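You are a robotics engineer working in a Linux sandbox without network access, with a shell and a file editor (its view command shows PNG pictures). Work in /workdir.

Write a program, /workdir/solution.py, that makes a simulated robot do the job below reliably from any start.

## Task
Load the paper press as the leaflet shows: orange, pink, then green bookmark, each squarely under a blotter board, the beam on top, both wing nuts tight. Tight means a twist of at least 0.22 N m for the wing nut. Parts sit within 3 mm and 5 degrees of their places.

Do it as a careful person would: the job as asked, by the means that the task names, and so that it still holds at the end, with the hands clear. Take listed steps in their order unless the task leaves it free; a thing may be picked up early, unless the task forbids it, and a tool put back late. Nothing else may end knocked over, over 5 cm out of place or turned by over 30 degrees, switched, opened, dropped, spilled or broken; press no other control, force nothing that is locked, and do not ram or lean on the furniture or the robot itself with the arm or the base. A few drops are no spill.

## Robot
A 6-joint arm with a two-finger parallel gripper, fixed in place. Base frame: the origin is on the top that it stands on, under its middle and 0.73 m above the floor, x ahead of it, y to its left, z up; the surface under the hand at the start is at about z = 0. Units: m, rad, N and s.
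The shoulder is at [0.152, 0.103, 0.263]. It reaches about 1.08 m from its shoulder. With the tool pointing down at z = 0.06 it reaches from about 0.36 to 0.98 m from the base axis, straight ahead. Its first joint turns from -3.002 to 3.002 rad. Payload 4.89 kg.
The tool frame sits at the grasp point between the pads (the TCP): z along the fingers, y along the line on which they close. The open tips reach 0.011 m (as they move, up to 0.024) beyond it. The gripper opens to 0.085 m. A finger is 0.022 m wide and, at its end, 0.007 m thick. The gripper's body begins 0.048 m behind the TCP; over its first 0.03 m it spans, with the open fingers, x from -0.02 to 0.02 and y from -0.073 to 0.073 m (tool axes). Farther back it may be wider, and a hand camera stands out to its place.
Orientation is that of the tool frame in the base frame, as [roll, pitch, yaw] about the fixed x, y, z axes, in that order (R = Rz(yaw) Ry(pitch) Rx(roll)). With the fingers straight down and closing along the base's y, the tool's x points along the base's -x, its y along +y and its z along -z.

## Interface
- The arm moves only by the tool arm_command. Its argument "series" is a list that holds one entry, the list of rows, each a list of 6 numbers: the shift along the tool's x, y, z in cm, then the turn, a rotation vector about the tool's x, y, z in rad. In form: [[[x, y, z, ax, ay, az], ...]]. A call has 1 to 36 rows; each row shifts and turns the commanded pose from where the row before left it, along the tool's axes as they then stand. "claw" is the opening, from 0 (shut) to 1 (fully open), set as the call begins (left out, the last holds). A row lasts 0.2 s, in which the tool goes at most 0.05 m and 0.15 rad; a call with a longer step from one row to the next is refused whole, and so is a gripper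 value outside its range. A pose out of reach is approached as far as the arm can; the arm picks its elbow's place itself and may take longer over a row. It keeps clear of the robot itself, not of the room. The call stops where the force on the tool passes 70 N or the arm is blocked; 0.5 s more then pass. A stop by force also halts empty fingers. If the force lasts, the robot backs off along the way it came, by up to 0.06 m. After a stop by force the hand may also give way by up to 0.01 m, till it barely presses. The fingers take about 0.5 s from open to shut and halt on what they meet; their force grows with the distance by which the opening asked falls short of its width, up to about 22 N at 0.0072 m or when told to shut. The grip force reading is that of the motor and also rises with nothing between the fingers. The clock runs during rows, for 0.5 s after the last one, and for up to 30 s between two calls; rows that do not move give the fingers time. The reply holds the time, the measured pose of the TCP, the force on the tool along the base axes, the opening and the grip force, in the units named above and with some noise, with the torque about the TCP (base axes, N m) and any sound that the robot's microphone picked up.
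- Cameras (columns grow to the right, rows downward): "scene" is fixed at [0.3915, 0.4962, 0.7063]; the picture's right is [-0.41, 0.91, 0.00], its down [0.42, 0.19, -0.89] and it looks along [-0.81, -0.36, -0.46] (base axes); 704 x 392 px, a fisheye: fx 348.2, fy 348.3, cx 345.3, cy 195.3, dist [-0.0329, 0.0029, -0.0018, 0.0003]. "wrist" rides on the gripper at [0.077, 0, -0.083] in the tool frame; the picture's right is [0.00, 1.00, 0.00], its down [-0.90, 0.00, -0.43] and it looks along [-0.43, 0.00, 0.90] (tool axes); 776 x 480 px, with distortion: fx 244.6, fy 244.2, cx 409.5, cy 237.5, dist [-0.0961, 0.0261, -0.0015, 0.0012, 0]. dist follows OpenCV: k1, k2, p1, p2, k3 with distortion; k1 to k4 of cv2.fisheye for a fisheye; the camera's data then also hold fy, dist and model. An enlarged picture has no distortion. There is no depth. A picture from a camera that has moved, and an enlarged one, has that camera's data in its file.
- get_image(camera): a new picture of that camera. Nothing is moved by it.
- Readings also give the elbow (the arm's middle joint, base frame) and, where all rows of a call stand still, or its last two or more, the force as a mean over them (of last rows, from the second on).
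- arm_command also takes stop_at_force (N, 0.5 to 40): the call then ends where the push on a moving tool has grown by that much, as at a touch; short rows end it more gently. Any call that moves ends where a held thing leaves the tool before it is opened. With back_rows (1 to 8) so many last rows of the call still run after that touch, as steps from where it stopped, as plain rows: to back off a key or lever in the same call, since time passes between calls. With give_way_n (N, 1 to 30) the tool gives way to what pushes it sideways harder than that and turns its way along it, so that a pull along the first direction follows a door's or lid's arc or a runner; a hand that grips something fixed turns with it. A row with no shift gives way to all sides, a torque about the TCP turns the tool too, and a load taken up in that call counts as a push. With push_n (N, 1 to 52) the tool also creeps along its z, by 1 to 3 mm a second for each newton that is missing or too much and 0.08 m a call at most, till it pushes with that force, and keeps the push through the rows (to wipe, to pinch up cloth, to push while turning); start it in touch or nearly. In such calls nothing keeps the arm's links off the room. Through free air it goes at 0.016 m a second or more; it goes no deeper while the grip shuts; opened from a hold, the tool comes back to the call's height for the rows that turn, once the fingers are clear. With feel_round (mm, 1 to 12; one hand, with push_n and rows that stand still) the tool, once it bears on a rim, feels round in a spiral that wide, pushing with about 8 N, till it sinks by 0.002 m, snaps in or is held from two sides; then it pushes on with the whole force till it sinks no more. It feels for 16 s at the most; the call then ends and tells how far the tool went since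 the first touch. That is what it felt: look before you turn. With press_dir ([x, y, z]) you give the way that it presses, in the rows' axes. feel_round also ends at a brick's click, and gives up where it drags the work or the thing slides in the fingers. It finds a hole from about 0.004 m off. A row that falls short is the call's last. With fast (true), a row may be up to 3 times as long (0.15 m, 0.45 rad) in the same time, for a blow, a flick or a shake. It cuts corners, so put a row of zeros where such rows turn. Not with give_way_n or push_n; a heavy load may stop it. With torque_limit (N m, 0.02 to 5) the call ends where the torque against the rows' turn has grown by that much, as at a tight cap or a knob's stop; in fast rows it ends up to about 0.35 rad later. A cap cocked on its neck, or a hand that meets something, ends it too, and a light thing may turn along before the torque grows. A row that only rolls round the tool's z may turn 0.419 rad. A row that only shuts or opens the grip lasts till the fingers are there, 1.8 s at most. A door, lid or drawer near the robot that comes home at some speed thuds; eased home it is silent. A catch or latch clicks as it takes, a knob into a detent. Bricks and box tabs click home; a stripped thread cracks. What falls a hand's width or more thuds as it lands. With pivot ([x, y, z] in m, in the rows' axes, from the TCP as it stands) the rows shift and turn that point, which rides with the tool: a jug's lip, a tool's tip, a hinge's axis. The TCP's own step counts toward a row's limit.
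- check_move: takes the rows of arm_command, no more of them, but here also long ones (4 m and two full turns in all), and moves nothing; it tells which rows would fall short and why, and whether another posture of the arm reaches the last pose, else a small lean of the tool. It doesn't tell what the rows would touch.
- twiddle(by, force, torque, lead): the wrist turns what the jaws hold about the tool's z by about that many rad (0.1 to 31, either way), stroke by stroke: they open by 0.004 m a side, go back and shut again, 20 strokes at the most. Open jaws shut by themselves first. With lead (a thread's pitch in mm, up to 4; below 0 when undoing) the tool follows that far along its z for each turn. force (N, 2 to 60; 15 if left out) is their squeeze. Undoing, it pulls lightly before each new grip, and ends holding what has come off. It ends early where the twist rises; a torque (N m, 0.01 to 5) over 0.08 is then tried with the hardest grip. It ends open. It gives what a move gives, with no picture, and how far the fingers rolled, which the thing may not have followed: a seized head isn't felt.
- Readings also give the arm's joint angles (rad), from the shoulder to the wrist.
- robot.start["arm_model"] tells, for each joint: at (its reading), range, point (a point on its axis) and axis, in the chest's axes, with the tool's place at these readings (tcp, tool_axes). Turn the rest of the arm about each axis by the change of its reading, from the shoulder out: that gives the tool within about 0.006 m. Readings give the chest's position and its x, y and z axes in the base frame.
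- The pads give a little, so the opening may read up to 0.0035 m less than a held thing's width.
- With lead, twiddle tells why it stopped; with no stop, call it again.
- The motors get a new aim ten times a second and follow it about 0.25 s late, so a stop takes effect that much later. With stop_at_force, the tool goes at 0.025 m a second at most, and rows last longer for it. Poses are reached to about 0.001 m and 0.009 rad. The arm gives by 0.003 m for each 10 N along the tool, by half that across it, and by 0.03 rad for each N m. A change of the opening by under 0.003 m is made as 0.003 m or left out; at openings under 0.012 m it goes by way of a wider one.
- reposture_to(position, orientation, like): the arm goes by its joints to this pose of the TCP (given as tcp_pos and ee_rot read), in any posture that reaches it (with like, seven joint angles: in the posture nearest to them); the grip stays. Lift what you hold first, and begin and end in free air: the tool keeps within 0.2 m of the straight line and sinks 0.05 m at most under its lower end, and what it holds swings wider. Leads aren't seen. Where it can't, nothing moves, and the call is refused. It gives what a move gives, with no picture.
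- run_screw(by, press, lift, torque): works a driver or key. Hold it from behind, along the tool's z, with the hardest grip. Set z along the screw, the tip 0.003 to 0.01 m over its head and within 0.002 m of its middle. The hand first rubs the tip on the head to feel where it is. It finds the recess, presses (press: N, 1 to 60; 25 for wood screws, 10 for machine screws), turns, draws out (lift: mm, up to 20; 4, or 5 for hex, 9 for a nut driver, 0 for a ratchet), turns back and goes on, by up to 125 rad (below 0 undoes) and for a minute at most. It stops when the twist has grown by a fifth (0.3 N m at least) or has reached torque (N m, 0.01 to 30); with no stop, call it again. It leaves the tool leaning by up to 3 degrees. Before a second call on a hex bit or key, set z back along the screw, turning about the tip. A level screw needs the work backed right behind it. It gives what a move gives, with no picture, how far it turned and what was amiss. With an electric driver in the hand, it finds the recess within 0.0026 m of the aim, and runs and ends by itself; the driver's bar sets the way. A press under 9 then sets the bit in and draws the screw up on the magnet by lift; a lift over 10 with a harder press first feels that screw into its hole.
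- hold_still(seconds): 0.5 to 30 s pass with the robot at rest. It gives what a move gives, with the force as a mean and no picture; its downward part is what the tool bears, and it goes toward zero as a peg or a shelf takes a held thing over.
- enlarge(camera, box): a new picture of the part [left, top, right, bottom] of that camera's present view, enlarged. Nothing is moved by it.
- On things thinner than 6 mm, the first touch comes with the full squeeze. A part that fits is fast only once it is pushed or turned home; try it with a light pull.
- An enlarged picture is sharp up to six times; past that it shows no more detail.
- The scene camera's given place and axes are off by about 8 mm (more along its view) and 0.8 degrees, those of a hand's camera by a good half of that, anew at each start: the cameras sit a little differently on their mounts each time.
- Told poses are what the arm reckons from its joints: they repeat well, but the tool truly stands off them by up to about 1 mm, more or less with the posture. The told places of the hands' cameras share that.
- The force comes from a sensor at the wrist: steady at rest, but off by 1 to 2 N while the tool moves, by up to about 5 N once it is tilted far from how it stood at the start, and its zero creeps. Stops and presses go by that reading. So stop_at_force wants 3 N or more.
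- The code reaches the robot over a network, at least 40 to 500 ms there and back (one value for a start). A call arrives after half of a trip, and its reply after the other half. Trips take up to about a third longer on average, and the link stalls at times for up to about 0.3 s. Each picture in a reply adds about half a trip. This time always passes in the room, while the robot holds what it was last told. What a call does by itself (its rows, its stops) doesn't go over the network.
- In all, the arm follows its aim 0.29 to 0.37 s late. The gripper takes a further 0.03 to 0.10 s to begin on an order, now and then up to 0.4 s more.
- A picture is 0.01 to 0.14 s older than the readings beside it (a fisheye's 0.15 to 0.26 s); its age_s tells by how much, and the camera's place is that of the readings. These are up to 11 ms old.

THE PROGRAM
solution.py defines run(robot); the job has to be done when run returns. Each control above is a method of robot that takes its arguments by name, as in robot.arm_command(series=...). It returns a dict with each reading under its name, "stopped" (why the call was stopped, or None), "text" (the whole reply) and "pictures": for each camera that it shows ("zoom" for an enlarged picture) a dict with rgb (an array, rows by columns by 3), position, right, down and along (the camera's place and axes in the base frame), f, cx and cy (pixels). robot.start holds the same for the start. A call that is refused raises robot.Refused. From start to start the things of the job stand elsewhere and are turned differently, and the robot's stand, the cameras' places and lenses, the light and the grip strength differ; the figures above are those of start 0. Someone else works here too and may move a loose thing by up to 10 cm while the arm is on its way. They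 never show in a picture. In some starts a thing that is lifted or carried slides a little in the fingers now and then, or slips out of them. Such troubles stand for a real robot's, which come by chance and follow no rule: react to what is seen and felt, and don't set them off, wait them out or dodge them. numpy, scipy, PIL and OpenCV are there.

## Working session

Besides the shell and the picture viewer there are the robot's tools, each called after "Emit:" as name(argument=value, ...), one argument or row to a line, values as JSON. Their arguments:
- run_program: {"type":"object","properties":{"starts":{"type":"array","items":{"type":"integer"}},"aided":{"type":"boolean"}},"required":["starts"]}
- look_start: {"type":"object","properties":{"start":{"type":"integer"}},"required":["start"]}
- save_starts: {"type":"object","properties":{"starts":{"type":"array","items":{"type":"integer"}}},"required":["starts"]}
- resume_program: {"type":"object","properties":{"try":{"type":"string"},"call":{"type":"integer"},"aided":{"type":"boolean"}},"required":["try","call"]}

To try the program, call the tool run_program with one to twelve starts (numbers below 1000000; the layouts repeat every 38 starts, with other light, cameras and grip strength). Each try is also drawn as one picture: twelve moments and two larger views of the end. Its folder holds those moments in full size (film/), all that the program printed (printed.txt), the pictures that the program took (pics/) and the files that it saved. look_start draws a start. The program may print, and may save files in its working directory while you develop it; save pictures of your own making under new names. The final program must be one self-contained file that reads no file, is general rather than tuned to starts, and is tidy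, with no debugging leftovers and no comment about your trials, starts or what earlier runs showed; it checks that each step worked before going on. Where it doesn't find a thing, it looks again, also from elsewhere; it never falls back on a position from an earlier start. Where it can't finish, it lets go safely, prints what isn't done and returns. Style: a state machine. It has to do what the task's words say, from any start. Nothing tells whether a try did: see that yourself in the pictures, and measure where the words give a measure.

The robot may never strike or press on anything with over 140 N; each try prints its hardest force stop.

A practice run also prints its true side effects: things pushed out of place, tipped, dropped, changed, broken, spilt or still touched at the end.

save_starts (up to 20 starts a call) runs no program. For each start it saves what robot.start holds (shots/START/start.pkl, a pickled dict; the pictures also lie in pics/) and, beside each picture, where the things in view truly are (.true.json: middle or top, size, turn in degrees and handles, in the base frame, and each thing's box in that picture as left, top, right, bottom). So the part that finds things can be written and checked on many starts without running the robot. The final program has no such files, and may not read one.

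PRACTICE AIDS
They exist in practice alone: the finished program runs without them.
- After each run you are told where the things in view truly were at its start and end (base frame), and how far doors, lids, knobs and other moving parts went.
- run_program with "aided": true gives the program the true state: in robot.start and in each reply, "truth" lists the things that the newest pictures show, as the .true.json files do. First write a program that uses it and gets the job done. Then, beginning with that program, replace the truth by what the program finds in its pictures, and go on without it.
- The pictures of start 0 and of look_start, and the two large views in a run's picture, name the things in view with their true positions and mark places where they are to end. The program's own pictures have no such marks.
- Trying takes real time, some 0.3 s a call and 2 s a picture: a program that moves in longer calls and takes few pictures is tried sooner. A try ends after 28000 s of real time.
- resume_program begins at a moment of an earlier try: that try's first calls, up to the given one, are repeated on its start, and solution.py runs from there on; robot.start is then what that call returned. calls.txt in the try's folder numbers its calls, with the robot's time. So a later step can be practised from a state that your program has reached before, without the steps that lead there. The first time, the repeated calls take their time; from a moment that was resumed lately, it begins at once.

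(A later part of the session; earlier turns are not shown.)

```bash
cd /workdir && cat src/60_job.py
```

```text
# ---------------------------------------------------------------- the job

LOOKOUTS = ((0, 0), (0, 0.25), (0, -0.28), (-0.22, -0.05), (-0.18, -0.3))      # about the middle of the work
PARKING = [(x, y) for x in (0.06, 0.09, 0.02, 0.13) for y in (-0.52, -0.6, -0.45, -0.56, -0.68) if x > mast_limit(y)]

TIP_DEPTH = {"board": 0.007, "beam": 0.013, **dict.fromkeys(BOOKMARKS, 0.0045)}
GRIP_TRIES = {"board": 3, "beam": 6, "nut": 5, **dict.fromkeys(BOOKMARKS, 2)}     # before the part is shifted
PINCH_LEAN = -0.5       # on a flat support, only the corners of leaning fingertips get hold of a bookmark
LANE = {1: 0.111, -1: -0.142}       # where parts wait beside the press: on its open side, on the beam's side
CARRY_LIFT = 0.016                  # how far above their seats they are carried

PROBES = MM * np.array([(0, 0, 0), (0, 0, 0), (1.2, 0, 0), (-1.2, 0, 0), (0, 1.2, 0), (0, -1.2, 0)])

NUT_GRIP_HEIGHT = 0.030     # of the TCP over the hub's foot
ROLL_LIMIT = 2.9
FORK_OPENING, FORK_PLAY = 0.024, 0.72       # and the turn until the fingers meet the wings
# Stud and twist (N m).  One nut alone would tip the beam, so both are run down and then tightened in turn.
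TIGHTENING = ((1, 0.15), (0, 0.3), (1, 0.4), (0, 0.4), (1, 0.4))

PATIENCE = 100      # so many states may pass without progress
NUT_PATIENCE = 30   # and so many before a nut that will not stand up is left for later


class Job:
    def __init__(self, robot):
        self.arm = Arm(robot)
        self.press = None               # the base's top face
        self.layers = 0                 # how many parts of STACK lie in the press
        self.begun = 0                  # and how many have been taken up
        self.dropped = False            # whether the last of them fell and has not been put right
        self.standing = []              # loose nuts that were seen to stand on their hubs
        self.threaded = [None, None]    # the nuts on the studs, in the frame of the press
        self.tight = 0                  # how many steps of TIGHTENING are done
        self.overviews = []
        self.supply = []                # the kinds and poses of the parts on their rails
        self.beam_rest = self.beam = None
        self.brass = []                 # places where a loose nut may lie
        self.lead = None                # where to look first for the thing in work
        self.part = self.nut = None     # where that thing lay before it was taken
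        self.origin = None              # the tool's pose as it was taken
        self.grip = None
        self.bad_grips = []
        self.putting_down = False
        self.topples = 0                # how often the part in work was to be toppled
        self.press_drawn = False        # whether the press was drawn aside to make room
        self.reviewed = False           # whether the press was seen from above after a doubt
        self.idle = 0                   # how many states have passed without progress

    # ---- what is known

    @property
    def kind(self):
        return STACK[self.layers]

    @property
    def stacked(self):
        return self.layers == len(STACK)

    @property
    def stud(self):
        """The first stud whose nut is not yet down at the beam, or None."""
        return next((index for index, nut in enumerate(self.threaded) if nut is None or gap_under(nut) > 0.0004), None)

    @property
    def progress(self):
        return self.layers, sum(nut is not None for nut in self.threaded), self.tight, len(self.standing)

    @property
    def on_table(self):
        """Whether the part in work lies on the bare table."""
        return self.part[2, 3] < SIZE[self.kind][2] + 0.005

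    @property
    def rests(self):
        return [box_under(frame, kind, 0.014) for kind, frame in self.supply]

    def seat(self, layers, lift=0.0):
        """Where the top face of so many layers belongs."""
        return self.press @ pose((0, 0, stack_height(layers) + lift))

    def press_boxes(self):
        boxes = [box_under(self.press, "base")]
        boxes += [box_under(self.seat(n), kind) for n, kind in enumerate(STACK[:self.layers], 1)
                  if kind not in BOOKMARKS]
        tops = [(STUD_R, STUD_TOP) if nut is None else (NUT_SPAN / 2, nut[2, 3] + 0.022) for nut in self.threaded]
        return boxes + [post_box(self.press, x, 0, *top) for x, top in zip(STUDS[:, 0], tops)]

    def floor_at(self, place):
        """The height of the stack, the base or the table, whichever is under a place."""
        return max((frame[2, 3] for frame, low, high in self.press_boxes()[:-2]
                    if clearance([(*place[:2], 0)], [(frame, low, high)]) < 0), default=0.0)

    def obstacles(self, nut):
        """What the hand has to miss at a nut."""
        middle, back = apply(nut, NUT_MIDDLE), apply(nut, NUT_POINTS)[:, 0].max() + 0.002
        boxes = self.press_boxes() + self.rests + [leaflet_box(max(BACK_LIMIT, back))]
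        boxes += [nut_box(place) for place in self.brass if np.linalg.norm((place - middle)[:2]) > 0.025]
        if self.beam_rest is not None:
            pegs = [post_box(self.beam_rest, x, 0.028, 0.0035, 0.008) for x in (-0.05, 0.05)]
            boxes += [box_under(self.beam_rest, "beam rest")] + pegs
            if not self.stacked:
                boxes.append(box_under(self.beam, "beam"))
        return [box for box in boxes if clearance([apply(nut, (0, 0, 0.004))], [box]) > 0]

    def is_untried(self, tool):
        changes = (change_between(tool, bad) for bad in self.bad_grips)
        return all(np.linalg.norm(c[:3]) > 0.0028 or np.linalg.norm(c[3:]) > 0.12 for c in changes)

    # ---- looking

    def overview(self, index):
        """A picture from one of the lookouts, taken once until forgotten."""
        while len(self.overviews) <= index:
            middle = WORK_MIDDLE + (*LOOKOUTS[len(self.overviews)], 0)
            self.arm.visit(pose(middle + (0.09, 0, 0.33), pointing_down(np.pi, -0.4)), FULL_OPENING)
            self.overviews.append((self.arm.zoom(middle + box_corners((-0.24, -0.26, 0), (0.24, 0.26, 0))), middle))
        return self.overviews[index]

    def sightings(self, kind, heights, lookouts=range(len(LOOKOUTS))):
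        """Places of a kind of part, from one lookout after another.  Boards come from the open side
        first, so that none is carried over another."""
        for view, middle in map(self.overview, lookouts):
            found = find_parts(view, kind, middle, (0.24, 0.3), heights)
            yield from sorted(found, key=lambda frame: frame[0, 3]) if kind == "board" else found

    def brass_seen(self, index):
        view, middle = self.overview(index)
        return self.brass_in(view, middle, (0.26, 0.28))

    def brass_in(self, view, middle, half):
        """Places on the table or on the press where a picture shows brass, other than on the studs."""
        for nut in self.threaded:
            if nut is not None:
                view.hide(apply(self.press @ nut, box_corners((-0.022, -0.01, 0), (0.022, 0.01, 0.023))))
        return [place for floor in sorted({0.0, self.press[2, 3], self.floor_at(self.press[:3, 3])})
                for place in brass_spots(view, middle, half, floor + 0.012)
                if abs(self.floor_at(place) - floor) < 0.02 and place[0] < BACK_LIMIT + 0.01]

    def hover(self, kind, frame, aside):
        """Puts the camera over a flat part, or that far to its side.  A part that reaches
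        under the robot's body is seen from farther off."""
        level = flat_pose(frame[:3, 3], yaw_of(frame))
        tool = level @ pose((-0.012, aside, max(0.115, 0.14 - frame[2, 3])), pointing_down(0))
        if clearance(around(frame, kind, 0), [BODY_BOX]) < 0:
            tool = pose(frame[:3, 3] + (0.05 + 2 * aside, -0.2, 0.16), pointing_down(np.pi / 2, -0.8))
        self.arm.visit(tool, SIZE[kind][1] + 0.016)

    def fit_press(self, view, seed, reaches=(3, 1.5, 1)):
        return Fit([view], PressEdges(stack_height(min(self.layers + 1, len(STACK)))), seed, LYING, reaches)

    def search_press(self):
        """The likeliest place of the press in a wide picture."""
        view, tops = self.arm.look(), {(kind, stack_height(n)) for n, kind in enumerate(("base", *STACK))
                                       if kind not in BOOKMARKS and n <= self.layers + 1}
        seeds = [same_way_round(shifted(seed, -top * Z)) for kind, top in sorted(tops, key=lambda top: top[1])[-2:]
                 for seed in search(view, MODEL[kind], self.press[:3, 3], 0.14, self.press[2, 3] + top, 6)]
        fits = [self.fit_press(view, seed, (8, 5, 3, 1.5, 1)) for seed in [self.press] + seeds]
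        return max(fits, key=PressEdges.merit).frame

    def check_press(self, sure=False):
        """Measures the press anew from above.  Unless sure of its place, searches where it is not plain to see."""
        place = self.press
        for _ in range(3):
            self.arm.visit(place @ pose((-0.018, 0, 0.135), pointing_down(0)), 0.07)
            view = self.arm.zoom(around_press(place))
            fit = self.fit_press(view, place, (1.5, 1) if sure else (3, 1.5, 1))
            merit = PressEdges.merit(fit)
            if not sure and merit < 0.65:
                place = self.search_press()
                if apart(place, fit.frame) > 0.003 or merit < 0.3:
                    continue
            self.press = fit.frame
            return view
        raise Setback("the press is not to be seen")

    def press_is_unchanged(self):
        """A look from beside the press, since a held part would hide it from above."""
        view = self.arm.zoom(around_press(self.press))
        view.hide(around(self.arm.load, self.kind, 0.002))
        return self.is_outlined(view, self.layers, 0.003)

    def is_outlined(self, view, layers, tolerance):
        """Whether a picture of the press shows the edges of the top one of so many layers in their place."""
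        seat = self.seat(layers)
        fit = Fit([view], MODEL[("base", *STACK)[layers]], seat, LYING, (3, 1.5, 1), 0.8)
        error = change_between(seat, fit.frame)
        return fit.score > 0.5 and np.linalg.norm(error[:2]) < tolerance and abs(error[5]) < 0.045

    def is_seated(self, view, layers, tolerance, trusted=True):
        """Whether a picture from above shows the top one of so many layers in its place."""
        kind, seat = STACK[layers - 1], self.seat(layers)
        if kind in BOOKMARKS:
            astray = (shows_blotter(view, seat) or not has_all_edges(view, kind, seat, trusted)
                      or apart(likeliest_place(view, kind, seat), seat) > tolerance)
        else:
            holes = apply(Fit([view], MODEL[kind], seat, PITCHED, (3, 3, 1.5, 1)).frame, HOLES)
            astray = abs(holes[:, 2].max() - seat[2, 3]) > 0.004
        return not astray and self.is_outlined(view, layers, tolerance) and looks_like(kind, view, seat, trusted)

    def inspect(self, kind, guess):
        """The pose of a loose part at or near a guess, from close above it; None if it is not there."""
        for _ in range(4):
            views = []
            for aside in (0.018, -0.018) if kind == "beam" else (0.045, 0):     # the beam's side looks like its top
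                self.hover(kind, guess, aside)
                views.append(self.arm.zoom(around(guess, kind, 0.014)))
            fit = fit_part(views, kind, guess)
            if convincing(kind, views[-1], fit) and apart(fit.frame, guess) < 0.012 and self.is_loose(kind, fit.frame):
                return fit.frame
            heights = [SIZE[kind][2] + 0.006, 0.035, 0.06]
            found = [frame for frame in find_parts(self.arm.look(), kind, guess[:3, 3], 0.16, heights)
                     if self.is_loose(kind, frame)]
            if not found:
                return None
            guess = min(found, key=lambda frame: apart(frame, guess))
        return None

    def is_loose(self, kind, frame):
        """False for the press itself and for the boards that are already in it."""
        return kind != "board" or apart(frame, self.press) > 0.02 or (
            frame[2, 3] > self.seat(self.layers)[2, 3] + 0.005)

    def nut_views(self, place):
        """Close pictures of a place from three sides."""
        views = []
        for offset in ((0.04, -0.06), (-0.04, -0.06), (0, 0.03)):
            self.arm.visit(pose(place + (*offset, 0.125), pointing_down(np.pi / 2)), FULL_OPENING)
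            views.append(self.arm.zoom(place + box_corners((-0.03, -0.03, -0.012), (0.03, 0.03, 0.012))))
            for frame, low, high in self.press_boxes()[:-2]:
                if frame[2, 3] > place[2]:
                    views[-1].hide(apply(frame, box_corners((*low[:2], -0.008), high)))
        return views

    def inspect_nut(self, place):
        """The pose of a loose nut at or near a place; None if there is none."""
        for _ in range(2):
            nut = find_nut(self.nut_views(place), place)
            if nut is not None and is_near(apply(nut, NUT_MIDDLE), place, 0.018) and self.is_wanted(nut[:3, 3]):
                return nut
            spots = list(filter(self.is_wanted, self.brass_in(self.arm.look(), place, 0.13)))
            if not spots:
                return None
            place = min(spots, key=lambda spot: np.linalg.norm(spot - place))
        return None

    def is_wanted(self, place):
        """False for a nut that is on its stud and, until the stack is built, for one that stands ready."""
        settled = [self.press @ nut for nut in self.threaded if nut is not None] if self.stacked else self.standing
        return not any(is_near(place, nut[:3, 3], 0.02) for nut in settled)

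    def forget_nut(self, place):
        self.standing = [nut for nut in self.standing if not is_near(nut[:3, 3], place, 0.025)]
        self.brass = [other for other in self.brass if not is_near(other, place, 0.025)]

    def nut_on_stud(self, index):
        """The pose, in the frame of the press, of the nut that is seen on a stud; None if there is none."""
        views = self.nut_views(apply(self.press, STUDS[index]) + 0.002 * Z)
        seeds = [self.press @ flat_pose(STUDS[index] - drop * Z, yaw)
                 for drop in (0.002, 0.008, 0.014) for yaw in np.radians(np.arange(0, 180, 12))]
        seeds.sort(key=lambda seed: Fit(views, NUT_TOP, seed, UPRIGHT, (3,)).score)
        fit = best_of(Fit(views, NUT_TOP, seed, UPRIGHT, (3, 2, 1.5, 1, 0.7)) for seed in seeds[-6:])
        nut = inverse(self.press) @ fit.frame
        if fit.score < 0.6 or not is_near(nut[:3, 3], STUDS[index], 0.003):
            return None
        return flat_pose((*STUDS[index, :2], nut[2, 3]), yaw_of(nut))

    def measure_held(self):
        """Finds how the held flat part sits in the fingers; tells by how much that is news."""
        guess = self.arm.load
        view = self.arm.zoom(around(guess, self.kind, 0.008))
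        best = fit_held(view, self.kind, guess)
        if best.score < 0.55:
            raise Setback(f"the {NAMES[self.kind]} is not seen in the fingers")
< truncated lines 276-570 >
...MARKS else 0.002):
                break
            if kind not in BOOKMARKS:
                arm.wiggle()
        arm.let_go(SIZE[kind][1] + 0.014)
        return self.check_layer

    def check_layer(self):
        self.reviewed = False
        view = self.check_press()
        if not self.is_seated(view, self.layers + 1, 0.002 if self.kind in BOOKMARKS else 0.003, not self.dropped):
            self.lead = likeliest_place(view, self.kind, self.seat(self.layers + 1))
            raise Setback(f"the {NAMES[self.kind]} does not lie in its place")
        return self.count_layer

    def count_layer(self):
        self.layers += 1
        self.lead, self.bad_grips, self.topples = None, [], 0
        return self.choose

    def put_back(self):
        """Sets the held part down where it came from, or beside the press if it came from on top of it."""
        arm, place = self.arm, self.origin @ self.arm.held
        if place[2, 3] > 0.03 or tilt_of(place) > 0.15:
            place = self.in_lane(1, SIZE[self.kind][2])
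        if apart(arm.load, place) > 0.01:
            self.carry(shifted(place, 0.02 * Z))
        arm.feel(shifted(place, -0.002 * Z) @ inverse(arm.held), 4)
        arm.let_go(SIZE[self.kind][1] + 0.014)
        self.lead = place
        return self.review_stack

    def review_stack(self):
        """With nothing else on the press, makes sure that the last layer is still in its place."""
        view = self.check_press()
        if self.layers and not self.is_seated(view, self.layers, 0.0025):
            self.layers -= 1
            self.lead, self.reviewed = likeliest_place(view, self.kind, self.seat(self.layers + 1)), False
        return self.choose

    # ---- states for the nuts

    def find_nut(self):
        leads = [] if self.lead is None else [self.lead]
        self.lead = None
        known = [apply(nut, NUT_MIDDLE) for nut in leads + self.standing] + self.brass
        seen = (place for index in range(len(LOOKOUTS)) for place in self.brass_seen(index))
        tried = []
        for place in filter(self.is_wanted, itertools.chain(known, seen)):
            if any(np.linalg.norm(place - other) < 0.015 for other in tried):
                continue
            tried.append(place)
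            self.nut = self.inspect_nut(place)
            self.forget_nut(place)
            if self.nut is None:
                continue
            self.forget_nut(apply(self.nut, NUT_MIDDLE))
            self.brass.append(apply(self.nut, NUT_MIDDLE))
            if self.stacked or not is_upright(self.nut) or self.floor_at(self.nut[:3, 3]):
                return self.take_nut
            self.standing.append(self.nut)
            return self.choose
        raise Setback("a wing nut was not found")

    def take_nut(self):
        arm = self.arm
        tries = len(self.bad_grips)
        slant = 0.6 * (tries % 2)       # a raised wing may slide up between upright fingers
        grips = nut_grips(self.nut, self.obstacles(self.nut), slant) if tries < GRIP_TRIES["nut"] else ()
        self.grip = grip = arm.first_in_reach((g for g in grips if self.is_untried(g.tool)), lambda g: g.tool)
        self.lead, self.putting_down = self.nut, False
        if grip is None:
            return self.drag_nut
        self.bad_grips.append(grip.tool)
        arm.come_to(grip.tool, grip.opening, 0.022)
        if arm.feel(shifted(grip.tool, -0.003 * Z * grip.grazes), 4) and not arm.is_at(grip.tool, 0.003):
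            raise Setback("the fingers came down on something at a wing nut")
        if grip.grazes:
            arm.command([(0, 0, -grip.sag, 0, 0, 0)])
        arm.grip(grip.span - 0.005 if grip.by_tips else 0.008)
        if not arm.holds or (grip.by_tips and abs(arm.opening - grip.span + 0.0005) > 0.0025):
            raise Setback("the fingers did not get a wing nut")
        arm.held = inverse(arm.tool) @ self.nut
        self.forget_nut(apply(self.nut, NUT_MIDDLE))
        if arm.feel(arm.tool @ pose((0, 0, -0.02)), 5 + max(arm.force[2], 0), 0.005):
            arm.let_go(grip.opening)
            raise Setback("a wing nut is caught and cannot be lifted")
        self.bad_grips.pop()
        self.lead = None
        ready = self.stacked and grip.fits_stud
        arm.rise(0.02, opening=0 if ready else None)
        return self.start_nut if ready else self.park_nut

    def drag_nut(self):
        """Draws a nut that cannot be gripped where it lies into more room."""
        arm, self.bad_grips = self.arm, []
        drag = arm.first_in_reach(nut_drags(self.nut, self.obstacles(self.nut)), lambda drag: drag[0])
        if drag is None:
            raise Setback("there is no room to get at a wing nut")
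        tool, end = drag
        arm.come_to(tool, 0, 0.02)
        if not arm.feel(tool @ pose((0, 0, 0.005)), 3.5):
            raise Setback("the fingertips did not meet a wing nut")
        arm.draw(shifted(arm.tool, (end - tool)[:3, 3]))
        self.forget_nut(apply(self.nut, NUT_MIDDLE))
        self.lead = shifted(self.nut, (end - tool)[:3, 3])
        return self.find_nut

    def parking_poses(self):
        """Tool poses that set the held nut down in the open, upright or ready to be stood up."""
        if self.grip.stands_it:
            turns = [pointing_down(np.pi / 2 + aside, self.grip.parking_lean) for aside in (0, 0.35, -0.35, 0.7, -0.7)]
        else:
            wings = self.nut[:3, 1 if self.grip.upright else 2]
            turns = [turn(Z * (heading - np.arctan2(wings[1], wings[0]))) @ self.grip.tool[:3, :3]
                     for heading in (np.pi / 2, np.pi, 0)]
        for axes, place in itertools.product(turns, PARKING):
            nut = pose(rotation=axes) @ self.arm.held
            tool = pose((*place - apply(nut, NUT_MIDDLE)[:2], -apply(nut, NUT_POINTS)[:, 2].min()), axes)
            others = [nut_box(other) for other in self.brass]
            if (abs(self.arm.roll_at(tool)) < 2.9 and clearance([(*place, 0)], others) > 0.045
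                    and clearance(apply(tool, hand_points(0.06)), others + self.rests + self.press_boxes()) > 0.008):
                yield tool

    def park_nut(self):
        arm = self.arm
        for tool in self.parking_poses():
            way = arm.upright_over(arm.tool), arm.upright_over(tool), shifted(tool, 0.05 * Z), shifted(tool, 0.012 * Z)
            if arm.reaches(*way, tool):
                break
        else:
            raise Setback("there is no room to set a wing nut down")
        arm.travel(way[0], step=0.035)
        arm.move(*way[1:], step=0.025)
        arm.feel(shifted(tool, -0.004 * Z), 3.5, 0.002)
        self.lead = arm.load
        self.brass.append(apply(self.lead, NUT_MIDDLE))
        arm.let_go(arm.opening + 0.016)
        arm.rise(0.05)
        self.overviews = []
        return self.check_nuts if self.stacked and self.putting_down else self.find_nut

    def measure_held_nut(self):
        """Finds how the nut sits in the fingers; tells whether it hangs straight enough for a stud."""
        view = self.arm.zoom(apply(self.arm.load, box_corners((-0.028, -0.015, -0.003), (0.028, 0.015, 0.025))))
        view.hidden[:] = 0
        guess = view.tool @ self.arm.held
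        close = NutView(view, apply(guess, NUT_MIDDLE))
        fit = fit_nut([close], [guess], (0.003, 0.003, 0, 0.2, 0, 0.02)) if close.valid else None
        if fit is None:
            return False
        slide = apply(fit.frame, NUT_MIDDLE) - apply(guess, NUT_MIDDLE)
        self.arm.held = inverse(view.tool) @ shifted(guess, slide)
        return np.linalg.norm(slide) < 0.003 and tilt_of(fit.frame) < 0.08

    def start_nut(self):
        """Sets the held nut on the free stud and works it down to where the thread begins."""
        arm, stud = self.arm, apply(self.press, STUDS[self.stud])
        axes = pointing_down(yaw_of(self.press) + 1.0)
        for offset in PROBES[1:]:
            arm.travel(pose(stud + 0.012 * Z - axes @ arm.held[:3, 3], axes), step=0.03)
            if not self.measure_held_nut():
                raise Setback("the wing nut hangs askew in the fingers")
            on_top = pose(stud + offset - axes @ arm.held[:3, 3], axes)
            arm.move(shifted(on_top, 0.003 * Z), step=0.01, tolerance=0.0006)
            if not arm.feel(shifted(on_top, -(LEAD_IN + 0.004) * Z), 4, 0.002):
                arm.lift(0.02, 4)
                raise Setback("the wing nut did not meet its stud")
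            for _ in range(5):
                if on_top[2, 3] - arm.tool[2, 3] > LEAD_IN - 0.002:
                    yaw = yaw_of(inverse(self.press) @ arm.load)
                    self.threaded[self.stud], arm.held = flat_pose(STUDS[self.stud] - LEAD_IN * Z, yaw), None
                    return self.screw_down
                if not arm.roll_by(0.6, 0.1, push_n=5, torque_limit=0.15):
                    break
            arm.lift(0.012, 4)
        raise Setback("the wing nut did not go onto its stud")

    def reach_round(self, index, quarter):
        """Brings the open fingers round a nut on its stud, with the wrist wound back.  They close
        along the wings (quarter 1) or across them (quarter 0)."""
        arm, nut = self.arm, self.press @ self.threaded[index]
        grips = [nut @ pose(Z * NUT_GRIP_HEIGHT, pointing_down((quarter + half) * np.pi / 2)) for half in (0, 2)]
        grip = min(grips, key=lambda grip: (arm.roll_at(grip) + ROLL_LIMIT) % (2 * np.pi))
        arm.grip(NUT_SPAN + 0.011)
        if apart(arm.tool, grip) < 0.006 and arm.tool[2, 3] < grip[2, 3] + 0.004:
            arm.roll_by(arm.roll_at(grip) - arm.roll)
            arm.move(grip, tolerance=0.001)
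            return
        arm.move(shifted(arm.tool, Z * max(grip[2, 3] + 0.035 - arm.tool[2, 3], 0)), shifted(grip, 0.035 * Z))
        arm.move(shifted(grip, 0.018 * Z), tolerance=0.001)
        if arm.feel(grip):
            raise Setback("the fingers came down on a wing nut")

    def turn_nut(self, index, most, step, play=0.0, **options):
        """Turns the hand, and with it the nut, by up to an angle; tells whether the twist stopped it."""
        arm, before = self.arm, self.arm.roll
        arm.roll_by(min(most, ROLL_LIMIT - before), step, **options)
        if arm.stopped and "torque" not in arm.stopped:
            raise Setback(arm.stopped.split(";")[0])
        turned = arm.roll - before - play
        self.threaded[index] = self.threaded[index] @ flat_pose(-Z * PITCH * turned / (2 * np.pi), -turned)
        return bool(arm.stopped)

    def screw_down(self):
        """Gives a nut half a turn, and so on until it is about down on the beam."""
        arm, index = self.arm, self.stud
        self.reach_round(index, 1)
        free = arm.force
        arm.grip(0)
        if not arm.holds or abs(arm.opening - NUT_SPAN) > 0.0025:
            raise Setback("the fingers did not get the wing nut on its stud")
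        options = {"push_n": 4} if self.threaded[index][2, 3] > STUD_TOP - LEAD_IN - 0.001 else {}
        resisted = self.turn_nut(index, np.pi, 0.3, torque_limit=0.25, **options)
        self.press = shifted(self.press, 0.00007 * (arm.force - free) * (1, 1, 0))     # the stud pulls toward its axis
        return self.screw_down if self.stud == index and not resisted else self.check_nuts

    def leave_nut(self):
        self.arm.grip(NUT_SPAN + 0.014)
        self.arm.rise(0.04)

    def check_nuts(self):
        """Looks whether the nuts are on their studs, how far down they are and how they are turned."""
        self.leave_nut()
        self.threaded = [self.nut_on_stud(index) for index in range(len(STUDS))]
        before, any_seen = self.press, any(nut is not None for nut in self.threaded)
        self.check_press(any_seen)
        if not any_seen and apart(before, self.press) > 0.002:
            return self.check_nuts
        for nut in self.threaded:
            if nut is None or gap_under(nut) > 0.0012:
                self.tight = 0
            else:
                nut[2, 3] = stack_height(len(STACK))
        return self.choose

    def tighten(self):
        """Pushes the wings round with the half-open fingers, which takes no friction."""
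        index, torque = TIGHTENING[self.tight]
        self.reach_round(index, 0)
        self.arm.grip(FORK_OPENING)
        if self.arm.opening > FORK_OPENING + 0.003:
            raise Setback("the fingers did not get round the wing nut on its stud")
        if self.turn_nut(index, np.pi + FORK_PLAY, 0.06, FORK_PLAY, torque_limit=torque):
            self.tight += 1
        elif gap_under(self.threaded[index]) < -0.003:
            raise Setback("a wing nut does not get tight")
        return self.tighten if self.tight < len(TIGHTENING) else self.check_nuts

    # ---- ending, and setbacks

    def finish(self):
        self.arm.visit(self.press @ pose((0, 0.05, 0.22), pointing_down(0)))
        print("The press is loaded and both wing nuts are tight.")

    def release(self):
        """Lowers what the hand holds until it rests, lets go and rises."""
        arm = self.arm
        carrying, arm.held = arm.held is not None, None
        if carrying:
            arm.feel(shifted(arm.tool, -Z * (arm.tool[2, 3] - 0.015)), 4)
        arm.grip(min(max(arm.opening, 0.04) + 0.012, FULL_OPENING))
        arm.go(shifted(arm.tool, 0.04 * Z), step=0.02)

    def recover(self):
        """Gets the hand free after a setback, and names the state that looks at what has happened."""
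        arm = self.arm
        self.overviews = []
        if arm.held is not None and not self.putting_down:
            self.putting_down = True
            return self.put_back if self.nut is None else self.park_nut
        lost, arm.lost = arm.lost if arm.held is None else arm.load, None
        self.release()
        if lost is not None:
            height = self.floor_at(lost[:3, 3]) + (0.012 if self.nut is None else 0)
            self.lead, self.dropped = flat_pose((*lost[:2, 3], height), yaw_of(lost)), True
            if self.nut is None and apart(lost, self.press) < 0.02:
                return self.check_layer
        return self.check_nuts if self.stacked else self.choose

    def give_up(self):
        undone = [f"lay the {NAMES[kind]}" for kind in STACK[self.layers:]]
        undone += ["put a wing nut on its stud" for nut in self.threaded if nut is None]
        print("Not done:", ", ".join(undone + ["tighten the wing nuts"]))
        with contextlib.suppress(Setback, self.arm.robot.Refused):
            self.release()


def run(robot):
    job = Job(robot)
    state, best = job.choose, job.progress
    while state:
        try:
            state = state()
        except (Setback, robot.Refused, ValueError) as setback:
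            print("Setback:", setback)
            state = job.recover
        job.idle = 0 if job.progress > best else job.idle + 1
        best = max(best, job.progress)
        if job.idle > PATIENCE and state:
            state, job.idle = job.give_up, 0
```

```bash
cd /workdir && cat src/00_head.py src/10_geom.py src/40_arm.py
```

```text
"""Loads the paper press: orange, pink and green bookmark, each under a blotter board, the beam on top,
and both wing nuts screwed on and tightened.

Everything is found with the hand camera, by laying edge models of the parts on its pictures.  The job
is a state machine (class Job): each state does one step, checks it and names the next state.

    find_press -> survey                    find the base, calibrate the camera on it, note what stands round
    find_nut -> take_nut -> park_nut        stand both nuts on their hubs in the open
    find_part -> take_part -> carry_part -> lay_part -> check_layer         for each of the seven layers
    find_nut -> take_nut -> start_nut -> screw_down -> check_nuts           for each nut
    tighten -> check_nuts -> finish

A step that fails raises a Setback.  Then recover frees the hand, and the job looks again and goes on
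from what it sees.  Where it makes no more progress, give_up lets go and prints what is not done.

Units are m, rad and N.  A pose, or frame, is a 4 x 4 matrix in the robot's base frame.
"""
import contextlib
import copy
import functools
import itertools

import cv2
import numpy as np

MM = 0.001
X, Y, Z = np.eye(3)

# Sizes of the parts: length, width, thickness.  A flat part's frame sits in the middle
# of its top face, x along it.  A nut's frame sits under its hub, x along the wings.
SIZE = {
    "base": (0.250, 0.090, 0.030),
    "board": (0.226, 0.056, 0.008),
    "beam": (0.230, 0.044, 0.018),
    "beam rest": (0.240, 0.110, 0.008),
    "orange": (0.150, 0.050, 0.002),
    "pink": (0.150, 0.050, 0.002),
    "green": (0.150, 0.050, 0.002),
}
BOOKMARKS = ("orange", "pink", "green")
NAMES = {"board": "blotter board", "beam": "beam", **{colour: f"{colour} bookmark" for colour in BOOKMARKS}}
STACK = ("orange", "board", "pink", "board", "green", "board", "beam")
OUTLINE = (0.152, 0.0503)       # the frame printed on each blotter
BASE_RIM = (0.2488, 0.0892)     # where the base's rounded edges show
STUD_X, STUD_TOP, STUD_R, HOLE_R = 0.097, 0.062, 0.004, 0.005
STUDS = np.array([(STUD_X, 0, STUD_TOP), (-STUD_X, 0, STUD_TOP)])
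HOLES = STUDS * (1, 1, 0)
RAIL_TOP = 0.016
HUB_R, HUB_H = 0.009, 0.011
WING_T = 0.0038
WING = MM * np.array([(6.0, 2.2), (13.0, 3.1), (20.0, 11.6), (20.5, 13.0), (20.5, 17.5), (20.2, 19.5),
                      (19.0, 21.2), (17.0, 22.0), (14.0, 22.0), (12.5, 21.5), (11.3, 20.5), (6.0, 10.5)])
NUT_MIDDLE = np.array([0, 0, 0.0105])
PITCH, LEAD_IN = 0.00125, 0.007         # a nut drops that far over its stud before the thread takes

WORK_MIDDLE = np.array([0.24, -0.53, 0.0])      # where the search for the things begins
FULL_OPENING = 0.085
WRIST_BACK = 0.242              # from the TCP back to the wrist's middle
CLEAR_HEIGHT = 0.13             # the TCP's height at which a held part passes over the studs
STILL = [0.0] * 6


# ---------------------------------------------------------------- geometry

def turn(rotvec):
    return cv2.Rodrigues(np.asarray(rotvec, float))[0]


def rotvec_of(rotation):
    return cv2.Rodrigues(np.ascontiguousarray(rotation))[0].ravel()


def pose(position=(0, 0, 0), rotation=None):
    frame = np.eye(4)
    frame[:3, 3] = position
    if rotation is not None:
        frame[:3, :3] = rotation
    return frame


def flat_pose(position, yaw):
    return pose(position, turn(Z * yaw))


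def inverse(frame):
    return pose(-frame[:3, :3].T @ frame[:3, 3], frame[:3, :3].T)


def apply(frame, points):
    return np.asarray(points) @ frame[:3, :3].T + frame[:3, 3]


def shifted(frame, offset):
    return pose(frame[:3, 3] + offset, frame[:3, :3])


def nudged(frame, change):
    """The frame after a small shift and turn along its own axes."""
    return frame @ pose(change[:3], turn(change[3:]))


def change_between(a, b):
    """The shift and turn along a's axes that lead to b."""
    step = inverse(a) @ b
    return np.concatenate([step[:3, 3], rotvec_of(step[:3, :3])])


def unit(vector):
    return vector / (np.linalg.norm(vector, axis=-1, keepdims=True) + 1e-12)


def rays_at(angles):
    return np.stack([np.cos(angles), np.sin(angles), 0 * angles], 1)


def wrap(angle, period=2 * np.pi):
    return (angle + period / 2) % period - period / 2


def yaw_of(frame):
    return np.arctan2(frame[1, 0], frame[0, 0])


def tilt_of(frame):
    return np.arccos(np.clip(frame[2, 2], -1, 1))


def apart(a, b):
    """Distance between two frames, seen from above."""
    return np.linalg.norm(a[:2, 3] - b[:2, 3])


def is_near(a, b, distance):
    """Whether two points are that near to each other, seen from above."""
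    return np.linalg.norm(a[:2] - b[:2]) < distance


def same_way_round(frame, way=Y):
    """The parts look alike end for end; this is the frame whose x runs nearer to that way."""
    return frame if frame[:3, 0] @ way >= 0 else frame @ flat_pose((0, 0, 0), np.pi)


def pointing_down(yaw, lean=0.0):
    """Tool axes with x (the camera's side) toward yaw; lean > 0 lowers the camera."""
    return turn(Z * yaw) @ np.diag([1.0, -1.0, -1.0]) @ turn(-Y * lean)


def box_corners(low, high):
    return np.array([(x, y, z) for x in (low[0], high[0]) for y in (low[1], high[1])
                     for z in (low[2], high[2])])


def part_box(kind):
    length, width, thickness = SIZE[kind]
    return (-length / 2, -width / 2, -thickness), (length / 2, width / 2, 0.0)


def around(frame, kind, margin):
    """The corners of a box that holds a flat part with a margin."""
    low, high = part_box(kind)
    return apply(frame, box_corners(np.subtract(low, (margin, margin, 0)), np.add(high, (margin, margin, 0))))


def around_press(frame):
    studs = box_corners((-0.105, -0.01, STUD_TOP), (0.105, 0.01, STUD_TOP))
    return np.vstack([around(frame, "base", 0.006), apply(frame, studs)])


def stack_height(layers):
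    return sum(SIZE[kind][2] for kind in STACK[:layers])


def gap_under(nut):
    """The room between the beam and a nut on its stud, given in the frame of the press."""
    return nut[2, 3] - stack_height(len(STACK))


def finger_reach(opening):
    """How far the fingertips stand beyond the TCP; they swing on an arc."""
    return np.sqrt(0.05715 ** 2 - (opening / 2 - 0.0049) ** 2) - 0.0326


def mast_limit(y):
    """The least x of the wrist at which the arm surely misses the robot's own mast."""
    return 0.26 + 0.42 * y


def hand_boxes(opening):
    """The gripper as boxes (low corner, high corner) in the tool frame, pads first."""
    tip, inner = finger_reach(opening), opening / 2
    one_side = [((-0.011, inner, tip - 0.038), (0.011, inner + 0.0075, tip)),
                ((-0.008, inner, tip - 0.038), (0.008, inner + 0.016, tip - 0.020)),
                ((-0.014, inner, tip - 0.058), (0.014, inner + 0.032, tip - 0.038)),
                ((-0.020, 0.005, -0.080), (0.020, inner + 0.014, tip - 0.038)),
                ((-0.014, 0.020, -0.095), (0.014, max(0.069, inner + 0.032), tip - 0.058))]
    boxes = []
    for low, high in one_side:
        boxes += [(low, high), ((low[0], -high[1], low[2]), (high[0], -low[1], high[2]))]
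    return boxes + [((-0.031, -0.040, -0.100), (0.031, 0.040, -0.062)),
                    ((-0.038, -0.040, -0.150), (0.038, 0.040, -0.100))]


# ---------------------------------------------------------------- the arm

class Setback(Exception):
    """A step did not work out; the state machine decides what follows."""


def heading_and_swing(frame):
    """Splits a tool pose into the heading of its x and its lean away from straight down."""
    heading = np.arctan2(frame[1, 0] + frame[0, 1], frame[0, 0] - frame[1, 1])
    return heading, rotvec_of(pointing_down(heading).T @ frame[:3, :3])


class Arm:
    """Moves the tool, works the gripper and takes pictures with the hand camera."""

    def __init__(self, robot):
        self.robot, self.camera = robot, Camera()
        self.note(robot.start)
        self.aim = self.tool
        self.held = None        # the pose of a carried thing in the tool frame
        self.lost = None        # where a thing was when it last slipped
        model = robot.start["arm_model"]
        self.post = np.array(model["point"][0][:2])
        self.shoulder_height = robot.start["chest position"][2]
        self.side_offset = np.dot(model["axis"][1], np.subtract(model["tcp"], model["point"][0]))
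        self.roll_zero = 0.0
        self.roll_zero = self.roll - self.roll_at(self.tool)
        self.first_view = self.view_of(robot.start)

    def note(self, reply):
        roll, pitch, yaw = reply["ee_rot"]
        self.tool = pose(reply["tcp_pos"], turn(Z * yaw) @ turn(Y * pitch) @ turn(X * roll))
        self.opening, self.squeeze = reply["gripper_width"], reply["grip_force"]
        self.force, self.torque = np.array(reply["ft_force"]), np.array(reply["wrist_torque"])
        self.roll, self.stopped, self.text = reply["joint angles"][-1], reply["stopped"], reply["text"]

    @property
    def holds(self):
        return self.squeeze > 3 and self.opening > 0.002

    @property
    def load(self):
        return self.tool @ self.held

    def roll_at(self, frame):
        """About where the last joint stands with the tool at this pose."""
        wrist = apply(frame, (0, 0, -WRIST_BACK))[:2] - self.post
        bearing = np.arctan2(wrist[1], wrist[0]) - np.arcsin(min(self.side_offset / np.linalg.norm(wrist), 1))
        return wrap(bearing - heading_and_swing(frame)[0] + self.roll_zero)

    def rows(self, start, target, step=0.045, turn_step=0.14):
        """Rows along a straight line; the tool turns the way round that its last joint allows."""
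        (heading, swing), (last_heading, last_swing) = heading_and_swing(start), heading_and_swing(target)
        unrolled = self.roll_at(start) - self.roll_at(target)
        spin = unrolled + wrap(last_heading - heading - unrolled)
        shift = target[:3, 3] - start[:3, 3]
        count = int(np.ceil(max(np.linalg.norm(shift) / step,
                                (abs(spin) + np.linalg.norm(last_swing - swing)) / turn_step, 1)))
        frames = [pose(start[:3, 3] + t * shift,
                       pointing_down(heading + t * spin) @ turn(swing + t * (last_swing - swing)))
                  for t in np.linspace(0, 1, count + 1)]
        return [change_between(a, b) for a, b in zip(frames, frames[1:])]

    def path(self, targets, *limits):
        return [row for a, b in zip((self.aim, *targets), targets) for row in self.rows(a, b, *limits)]

    @staticmethod
    def series(rows):
        return [np.round(np.multiply(rows, (100, 100, 100, 1, 1, 1)), 6).tolist()]

    def command(self, rows, opening=None, **options):
        """Runs rows (in m and rad); tells whether they ran to their end."""
        if opening is not None:
            options["claw"] = float(np.clip(opening / FULL_OPENING, 0, 1))
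        for first in range(0, len(rows), 36):
            part = rows[first:first + 36]
            self.note(self.robot.arm_command(series=self.series(part), **options))
            for row in part:
                self.aim = nudged(self.aim, row)
            # The joints settle in small steps, so small errors are only partly believed.
            shift, twist = np.split(change_between(self.aim, self.tool), 2)
            self.aim = nudged(self.aim, [*shift * (0.7 if np.linalg.norm(shift) < 0.0015 else 1),
                                         *twist * (0.25 if np.linalg.norm(twist) < 0.014 else 1)])
            if self.held is not None and (not self.holds or "left the tool" in self.text):
                self.lost, self.held = self.load, None
                raise Setback("the held part slipped out of the fingers")
            if self.stopped or "out of reach" in self.text:
                return False
        return True

    def go(self, *targets, step=0.045, **options):
        return self.command(self.path(targets, step) + [STILL], **options)

    def reaches(self, *targets):
        """Whether the arm can go through these poses, asked without moving."""
        return "fall short" not in self.robot.check_move(series=self.series(self.path(targets, 0.2, 0.4)))["text"]

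    def is_at(self, target, tolerance):
        shift, twist = np.split(change_between(self.tool, target), 2)
        return np.linalg.norm(shift) < tolerance and np.linalg.norm(twist) < 0.007 + 3 * tolerance

    def move(self, *targets, tolerance=0.003, slack=0.004, **options):
        """Goes through free air and corrects until the last pose is met; it may end off it by slack."""
        for _ in range(4):
            if not self.go(*targets, **options):
                if self.stopped:
                    raise Setback(self.stopped.split(";")[0])
                break
            targets = targets[-1:]
            if self.is_at(targets[0], tolerance):
                return
            if np.linalg.norm(self.force) > 10:
                raise Setback("the hand met something on its way")
        if not self.is_at(targets[-1], slack):
            raise Setback("a pose was not reached")

    def travel(self, target, **options):
        """Goes up, across above the studs, and down to a pose."""
        height = max(CLEAR_HEIGHT, min(self.tool[2, 3], target[2, 3]))
        over = [self.within_reach(shifted(frame, Z * (height - frame[2, 3])))
                for frame in (self.tool, target) if frame[2, 3] < height - 0.005]
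        self.move(*over, target, **options)

    def upright_over(self, frame):
        """A pose in reach, above the studs and pointing straight down, about over this one."""
        return self.within_reach(pose((*frame[:2, 3], CLEAR_HEIGHT), pointing_down(heading_and_swing(frame)[0])))

    def visit(self, target, opening=None):
        """Goes to a place to look from, or near it."""
        self.travel(self.within_reach(target), slack=0.12, opening=opening)

    def way_in(self, grip):
        """The poses by which the open hand comes to a grip: from above, then along its fingers."""
        near = grip @ pose((0, 0, -0.04))
        return self.within_reach(shifted(near, 0.06 * Z)), near

    def first_in_reach(self, grips, tool_of=lambda grip: grip):
        """The first of these grips that the arm can come to, or None."""
        refused = []
        for grip in grips:
            tool = tool_of(grip)
            wrist = apply(tool, (0, 0, -WRIST_BACK))
            if abs(self.roll_at(tool)) < 2.95 and not any(is_near(wrist, other, 0.015) for other in refused):
                if self.reaches(*self.way_in(tool), tool @ pose((0, 0, 0.001))):
                    return grip
                refused.append(wrist)
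        return None

    def come_to(self, grip, opening, short):
        """Goes most of the way to a grip."""
        above, near = self.way_in(grip)
        self.travel(above, opening=opening)
        self.move(near, grip @ pose((0, 0, -short)), step=0.03, tolerance=0.0008)

    def rise(self, height, **options):
        """Goes up through free air, as far as the arm can."""
        self.move(shifted(self.tool, height * Z), step=0.02, slack=height + 0.01, **options)

    def draw(self, target):
        """Slides what the fingertips rest on, pressing it lightly, and lifts them off."""
        self.command([STILL] * 2 + self.path([target], 0.002, 0.03) + [STILL], push_n=4)
        self.rise(0.03)

    def wiggle(self):
        """Works a held part off a ledge: goes round a small circle, pushing lightly."""
        circle = [shifted(self.aim, offset) for offset in 0.0025 * rays_at(np.arange(9) * np.pi / 4)]
        self.command(self.path([*circle, self.aim]) + [STILL] * 2, push_n=5)

    def lift(self, height, force=9):
        """Raises a gripped thing gently, and no further if it is caught."""
        if self.feel(shifted(self.tool, height * Z), force + max(self.force[2], 0), 0.005):
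            raise Setback("the part is caught and cannot be lifted")

    def swing_toward(self, place):
        """Turns the arm round its post, which keeps the elbow off the robot's own mast."""
        offset, way = self.tool[:3, 3] - (*self.post, 0), place - (*self.post, 0)
        angle = wrap(np.arctan2(way[1], way[0]) - np.arctan2(offset[1], offset[0]))
        self.go(*[shifted(self.tool, turn(Z * part) @ offset - offset) for part in np.linspace(0, angle, 6)[1:]])

    def feel(self, target, force=5.0, step=0.004):
        """Goes slowly toward a pose; tells whether something was touched on the way."""
        self.go(target, step=step, stop_at_force=force)
        return bool(self.stopped)

    def roll_by(self, angle, step=0.4, **options):
        """Turns the tool about its own axis; tells whether it got all the way."""
        count = int(np.ceil(abs(angle) / step))
        return self.command([(0, 0, 0, 0, 0, angle / max(count, 1))] * count + [STILL], **options)

    def within_reach(self, frame):
        """The pose, moved aside where the wrist would be too far from the post, or too near to it or the mast."""
        wrist = apply(frame, (0, 0, -WRIST_BACK)) - (*self.post, self.shoulder_height)
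        radius = np.linalg.norm(wrist[:2])
        farthest = 0.1 + np.sqrt(0.79 ** 2 - wrist[2] ** 2)
        frame = shifted(frame, unit(wrist * (1, 1, 0)) * (np.clip(radius, 0.295, farthest) - radius))
        x, y, _ = apply(frame, (0, 0, -WRIST_BACK))
        return shifted(frame, X * max(mast_limit(y) - x, 0))

    def grip(self, opening):
        self.command([STILL] * 3, opening)

    def let_go(self, opening):
        self.held = None
        self.command([(0, 0, -0.0005, 0, 0, 0)])
        self.grip(opening)

    def view_of(self, reply):
        picture = reply["pictures"].get("zoom") or reply["pictures"]["wrist"]
        crept = self.camera.compare(picture["position"], self.tool)
        self.tool, self.aim = shifted(self.tool, crept), shifted(self.aim, crept)
        return View(picture, self.camera, self.tool, self.opening)

    def look(self):
        return self.view_of(self.robot.get_image(camera="wrist"))

    def zoom(self, points):
        """An enlarged picture that holds these points."""
        then = self.first_view
        pixels = then.project(apply(then.tool @ inverse(self.tool), points))
        limit = np.array(then.rgb.shape[1::-1]) - 1
        low, high = np.clip(pixels.min(0) - 4, 0, limit - 80), np.clip(pixels.max(0) + 4, 80, limit)
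        spare = np.maximum(80 - (high - low), 0) / 2
        box = np.concatenate([np.maximum(low - spare, 0), np.minimum(high + spare, limit)])
        return self.view_of(self.robot.enlarge(camera="wrist", box=[int(v) for v in box]))
```

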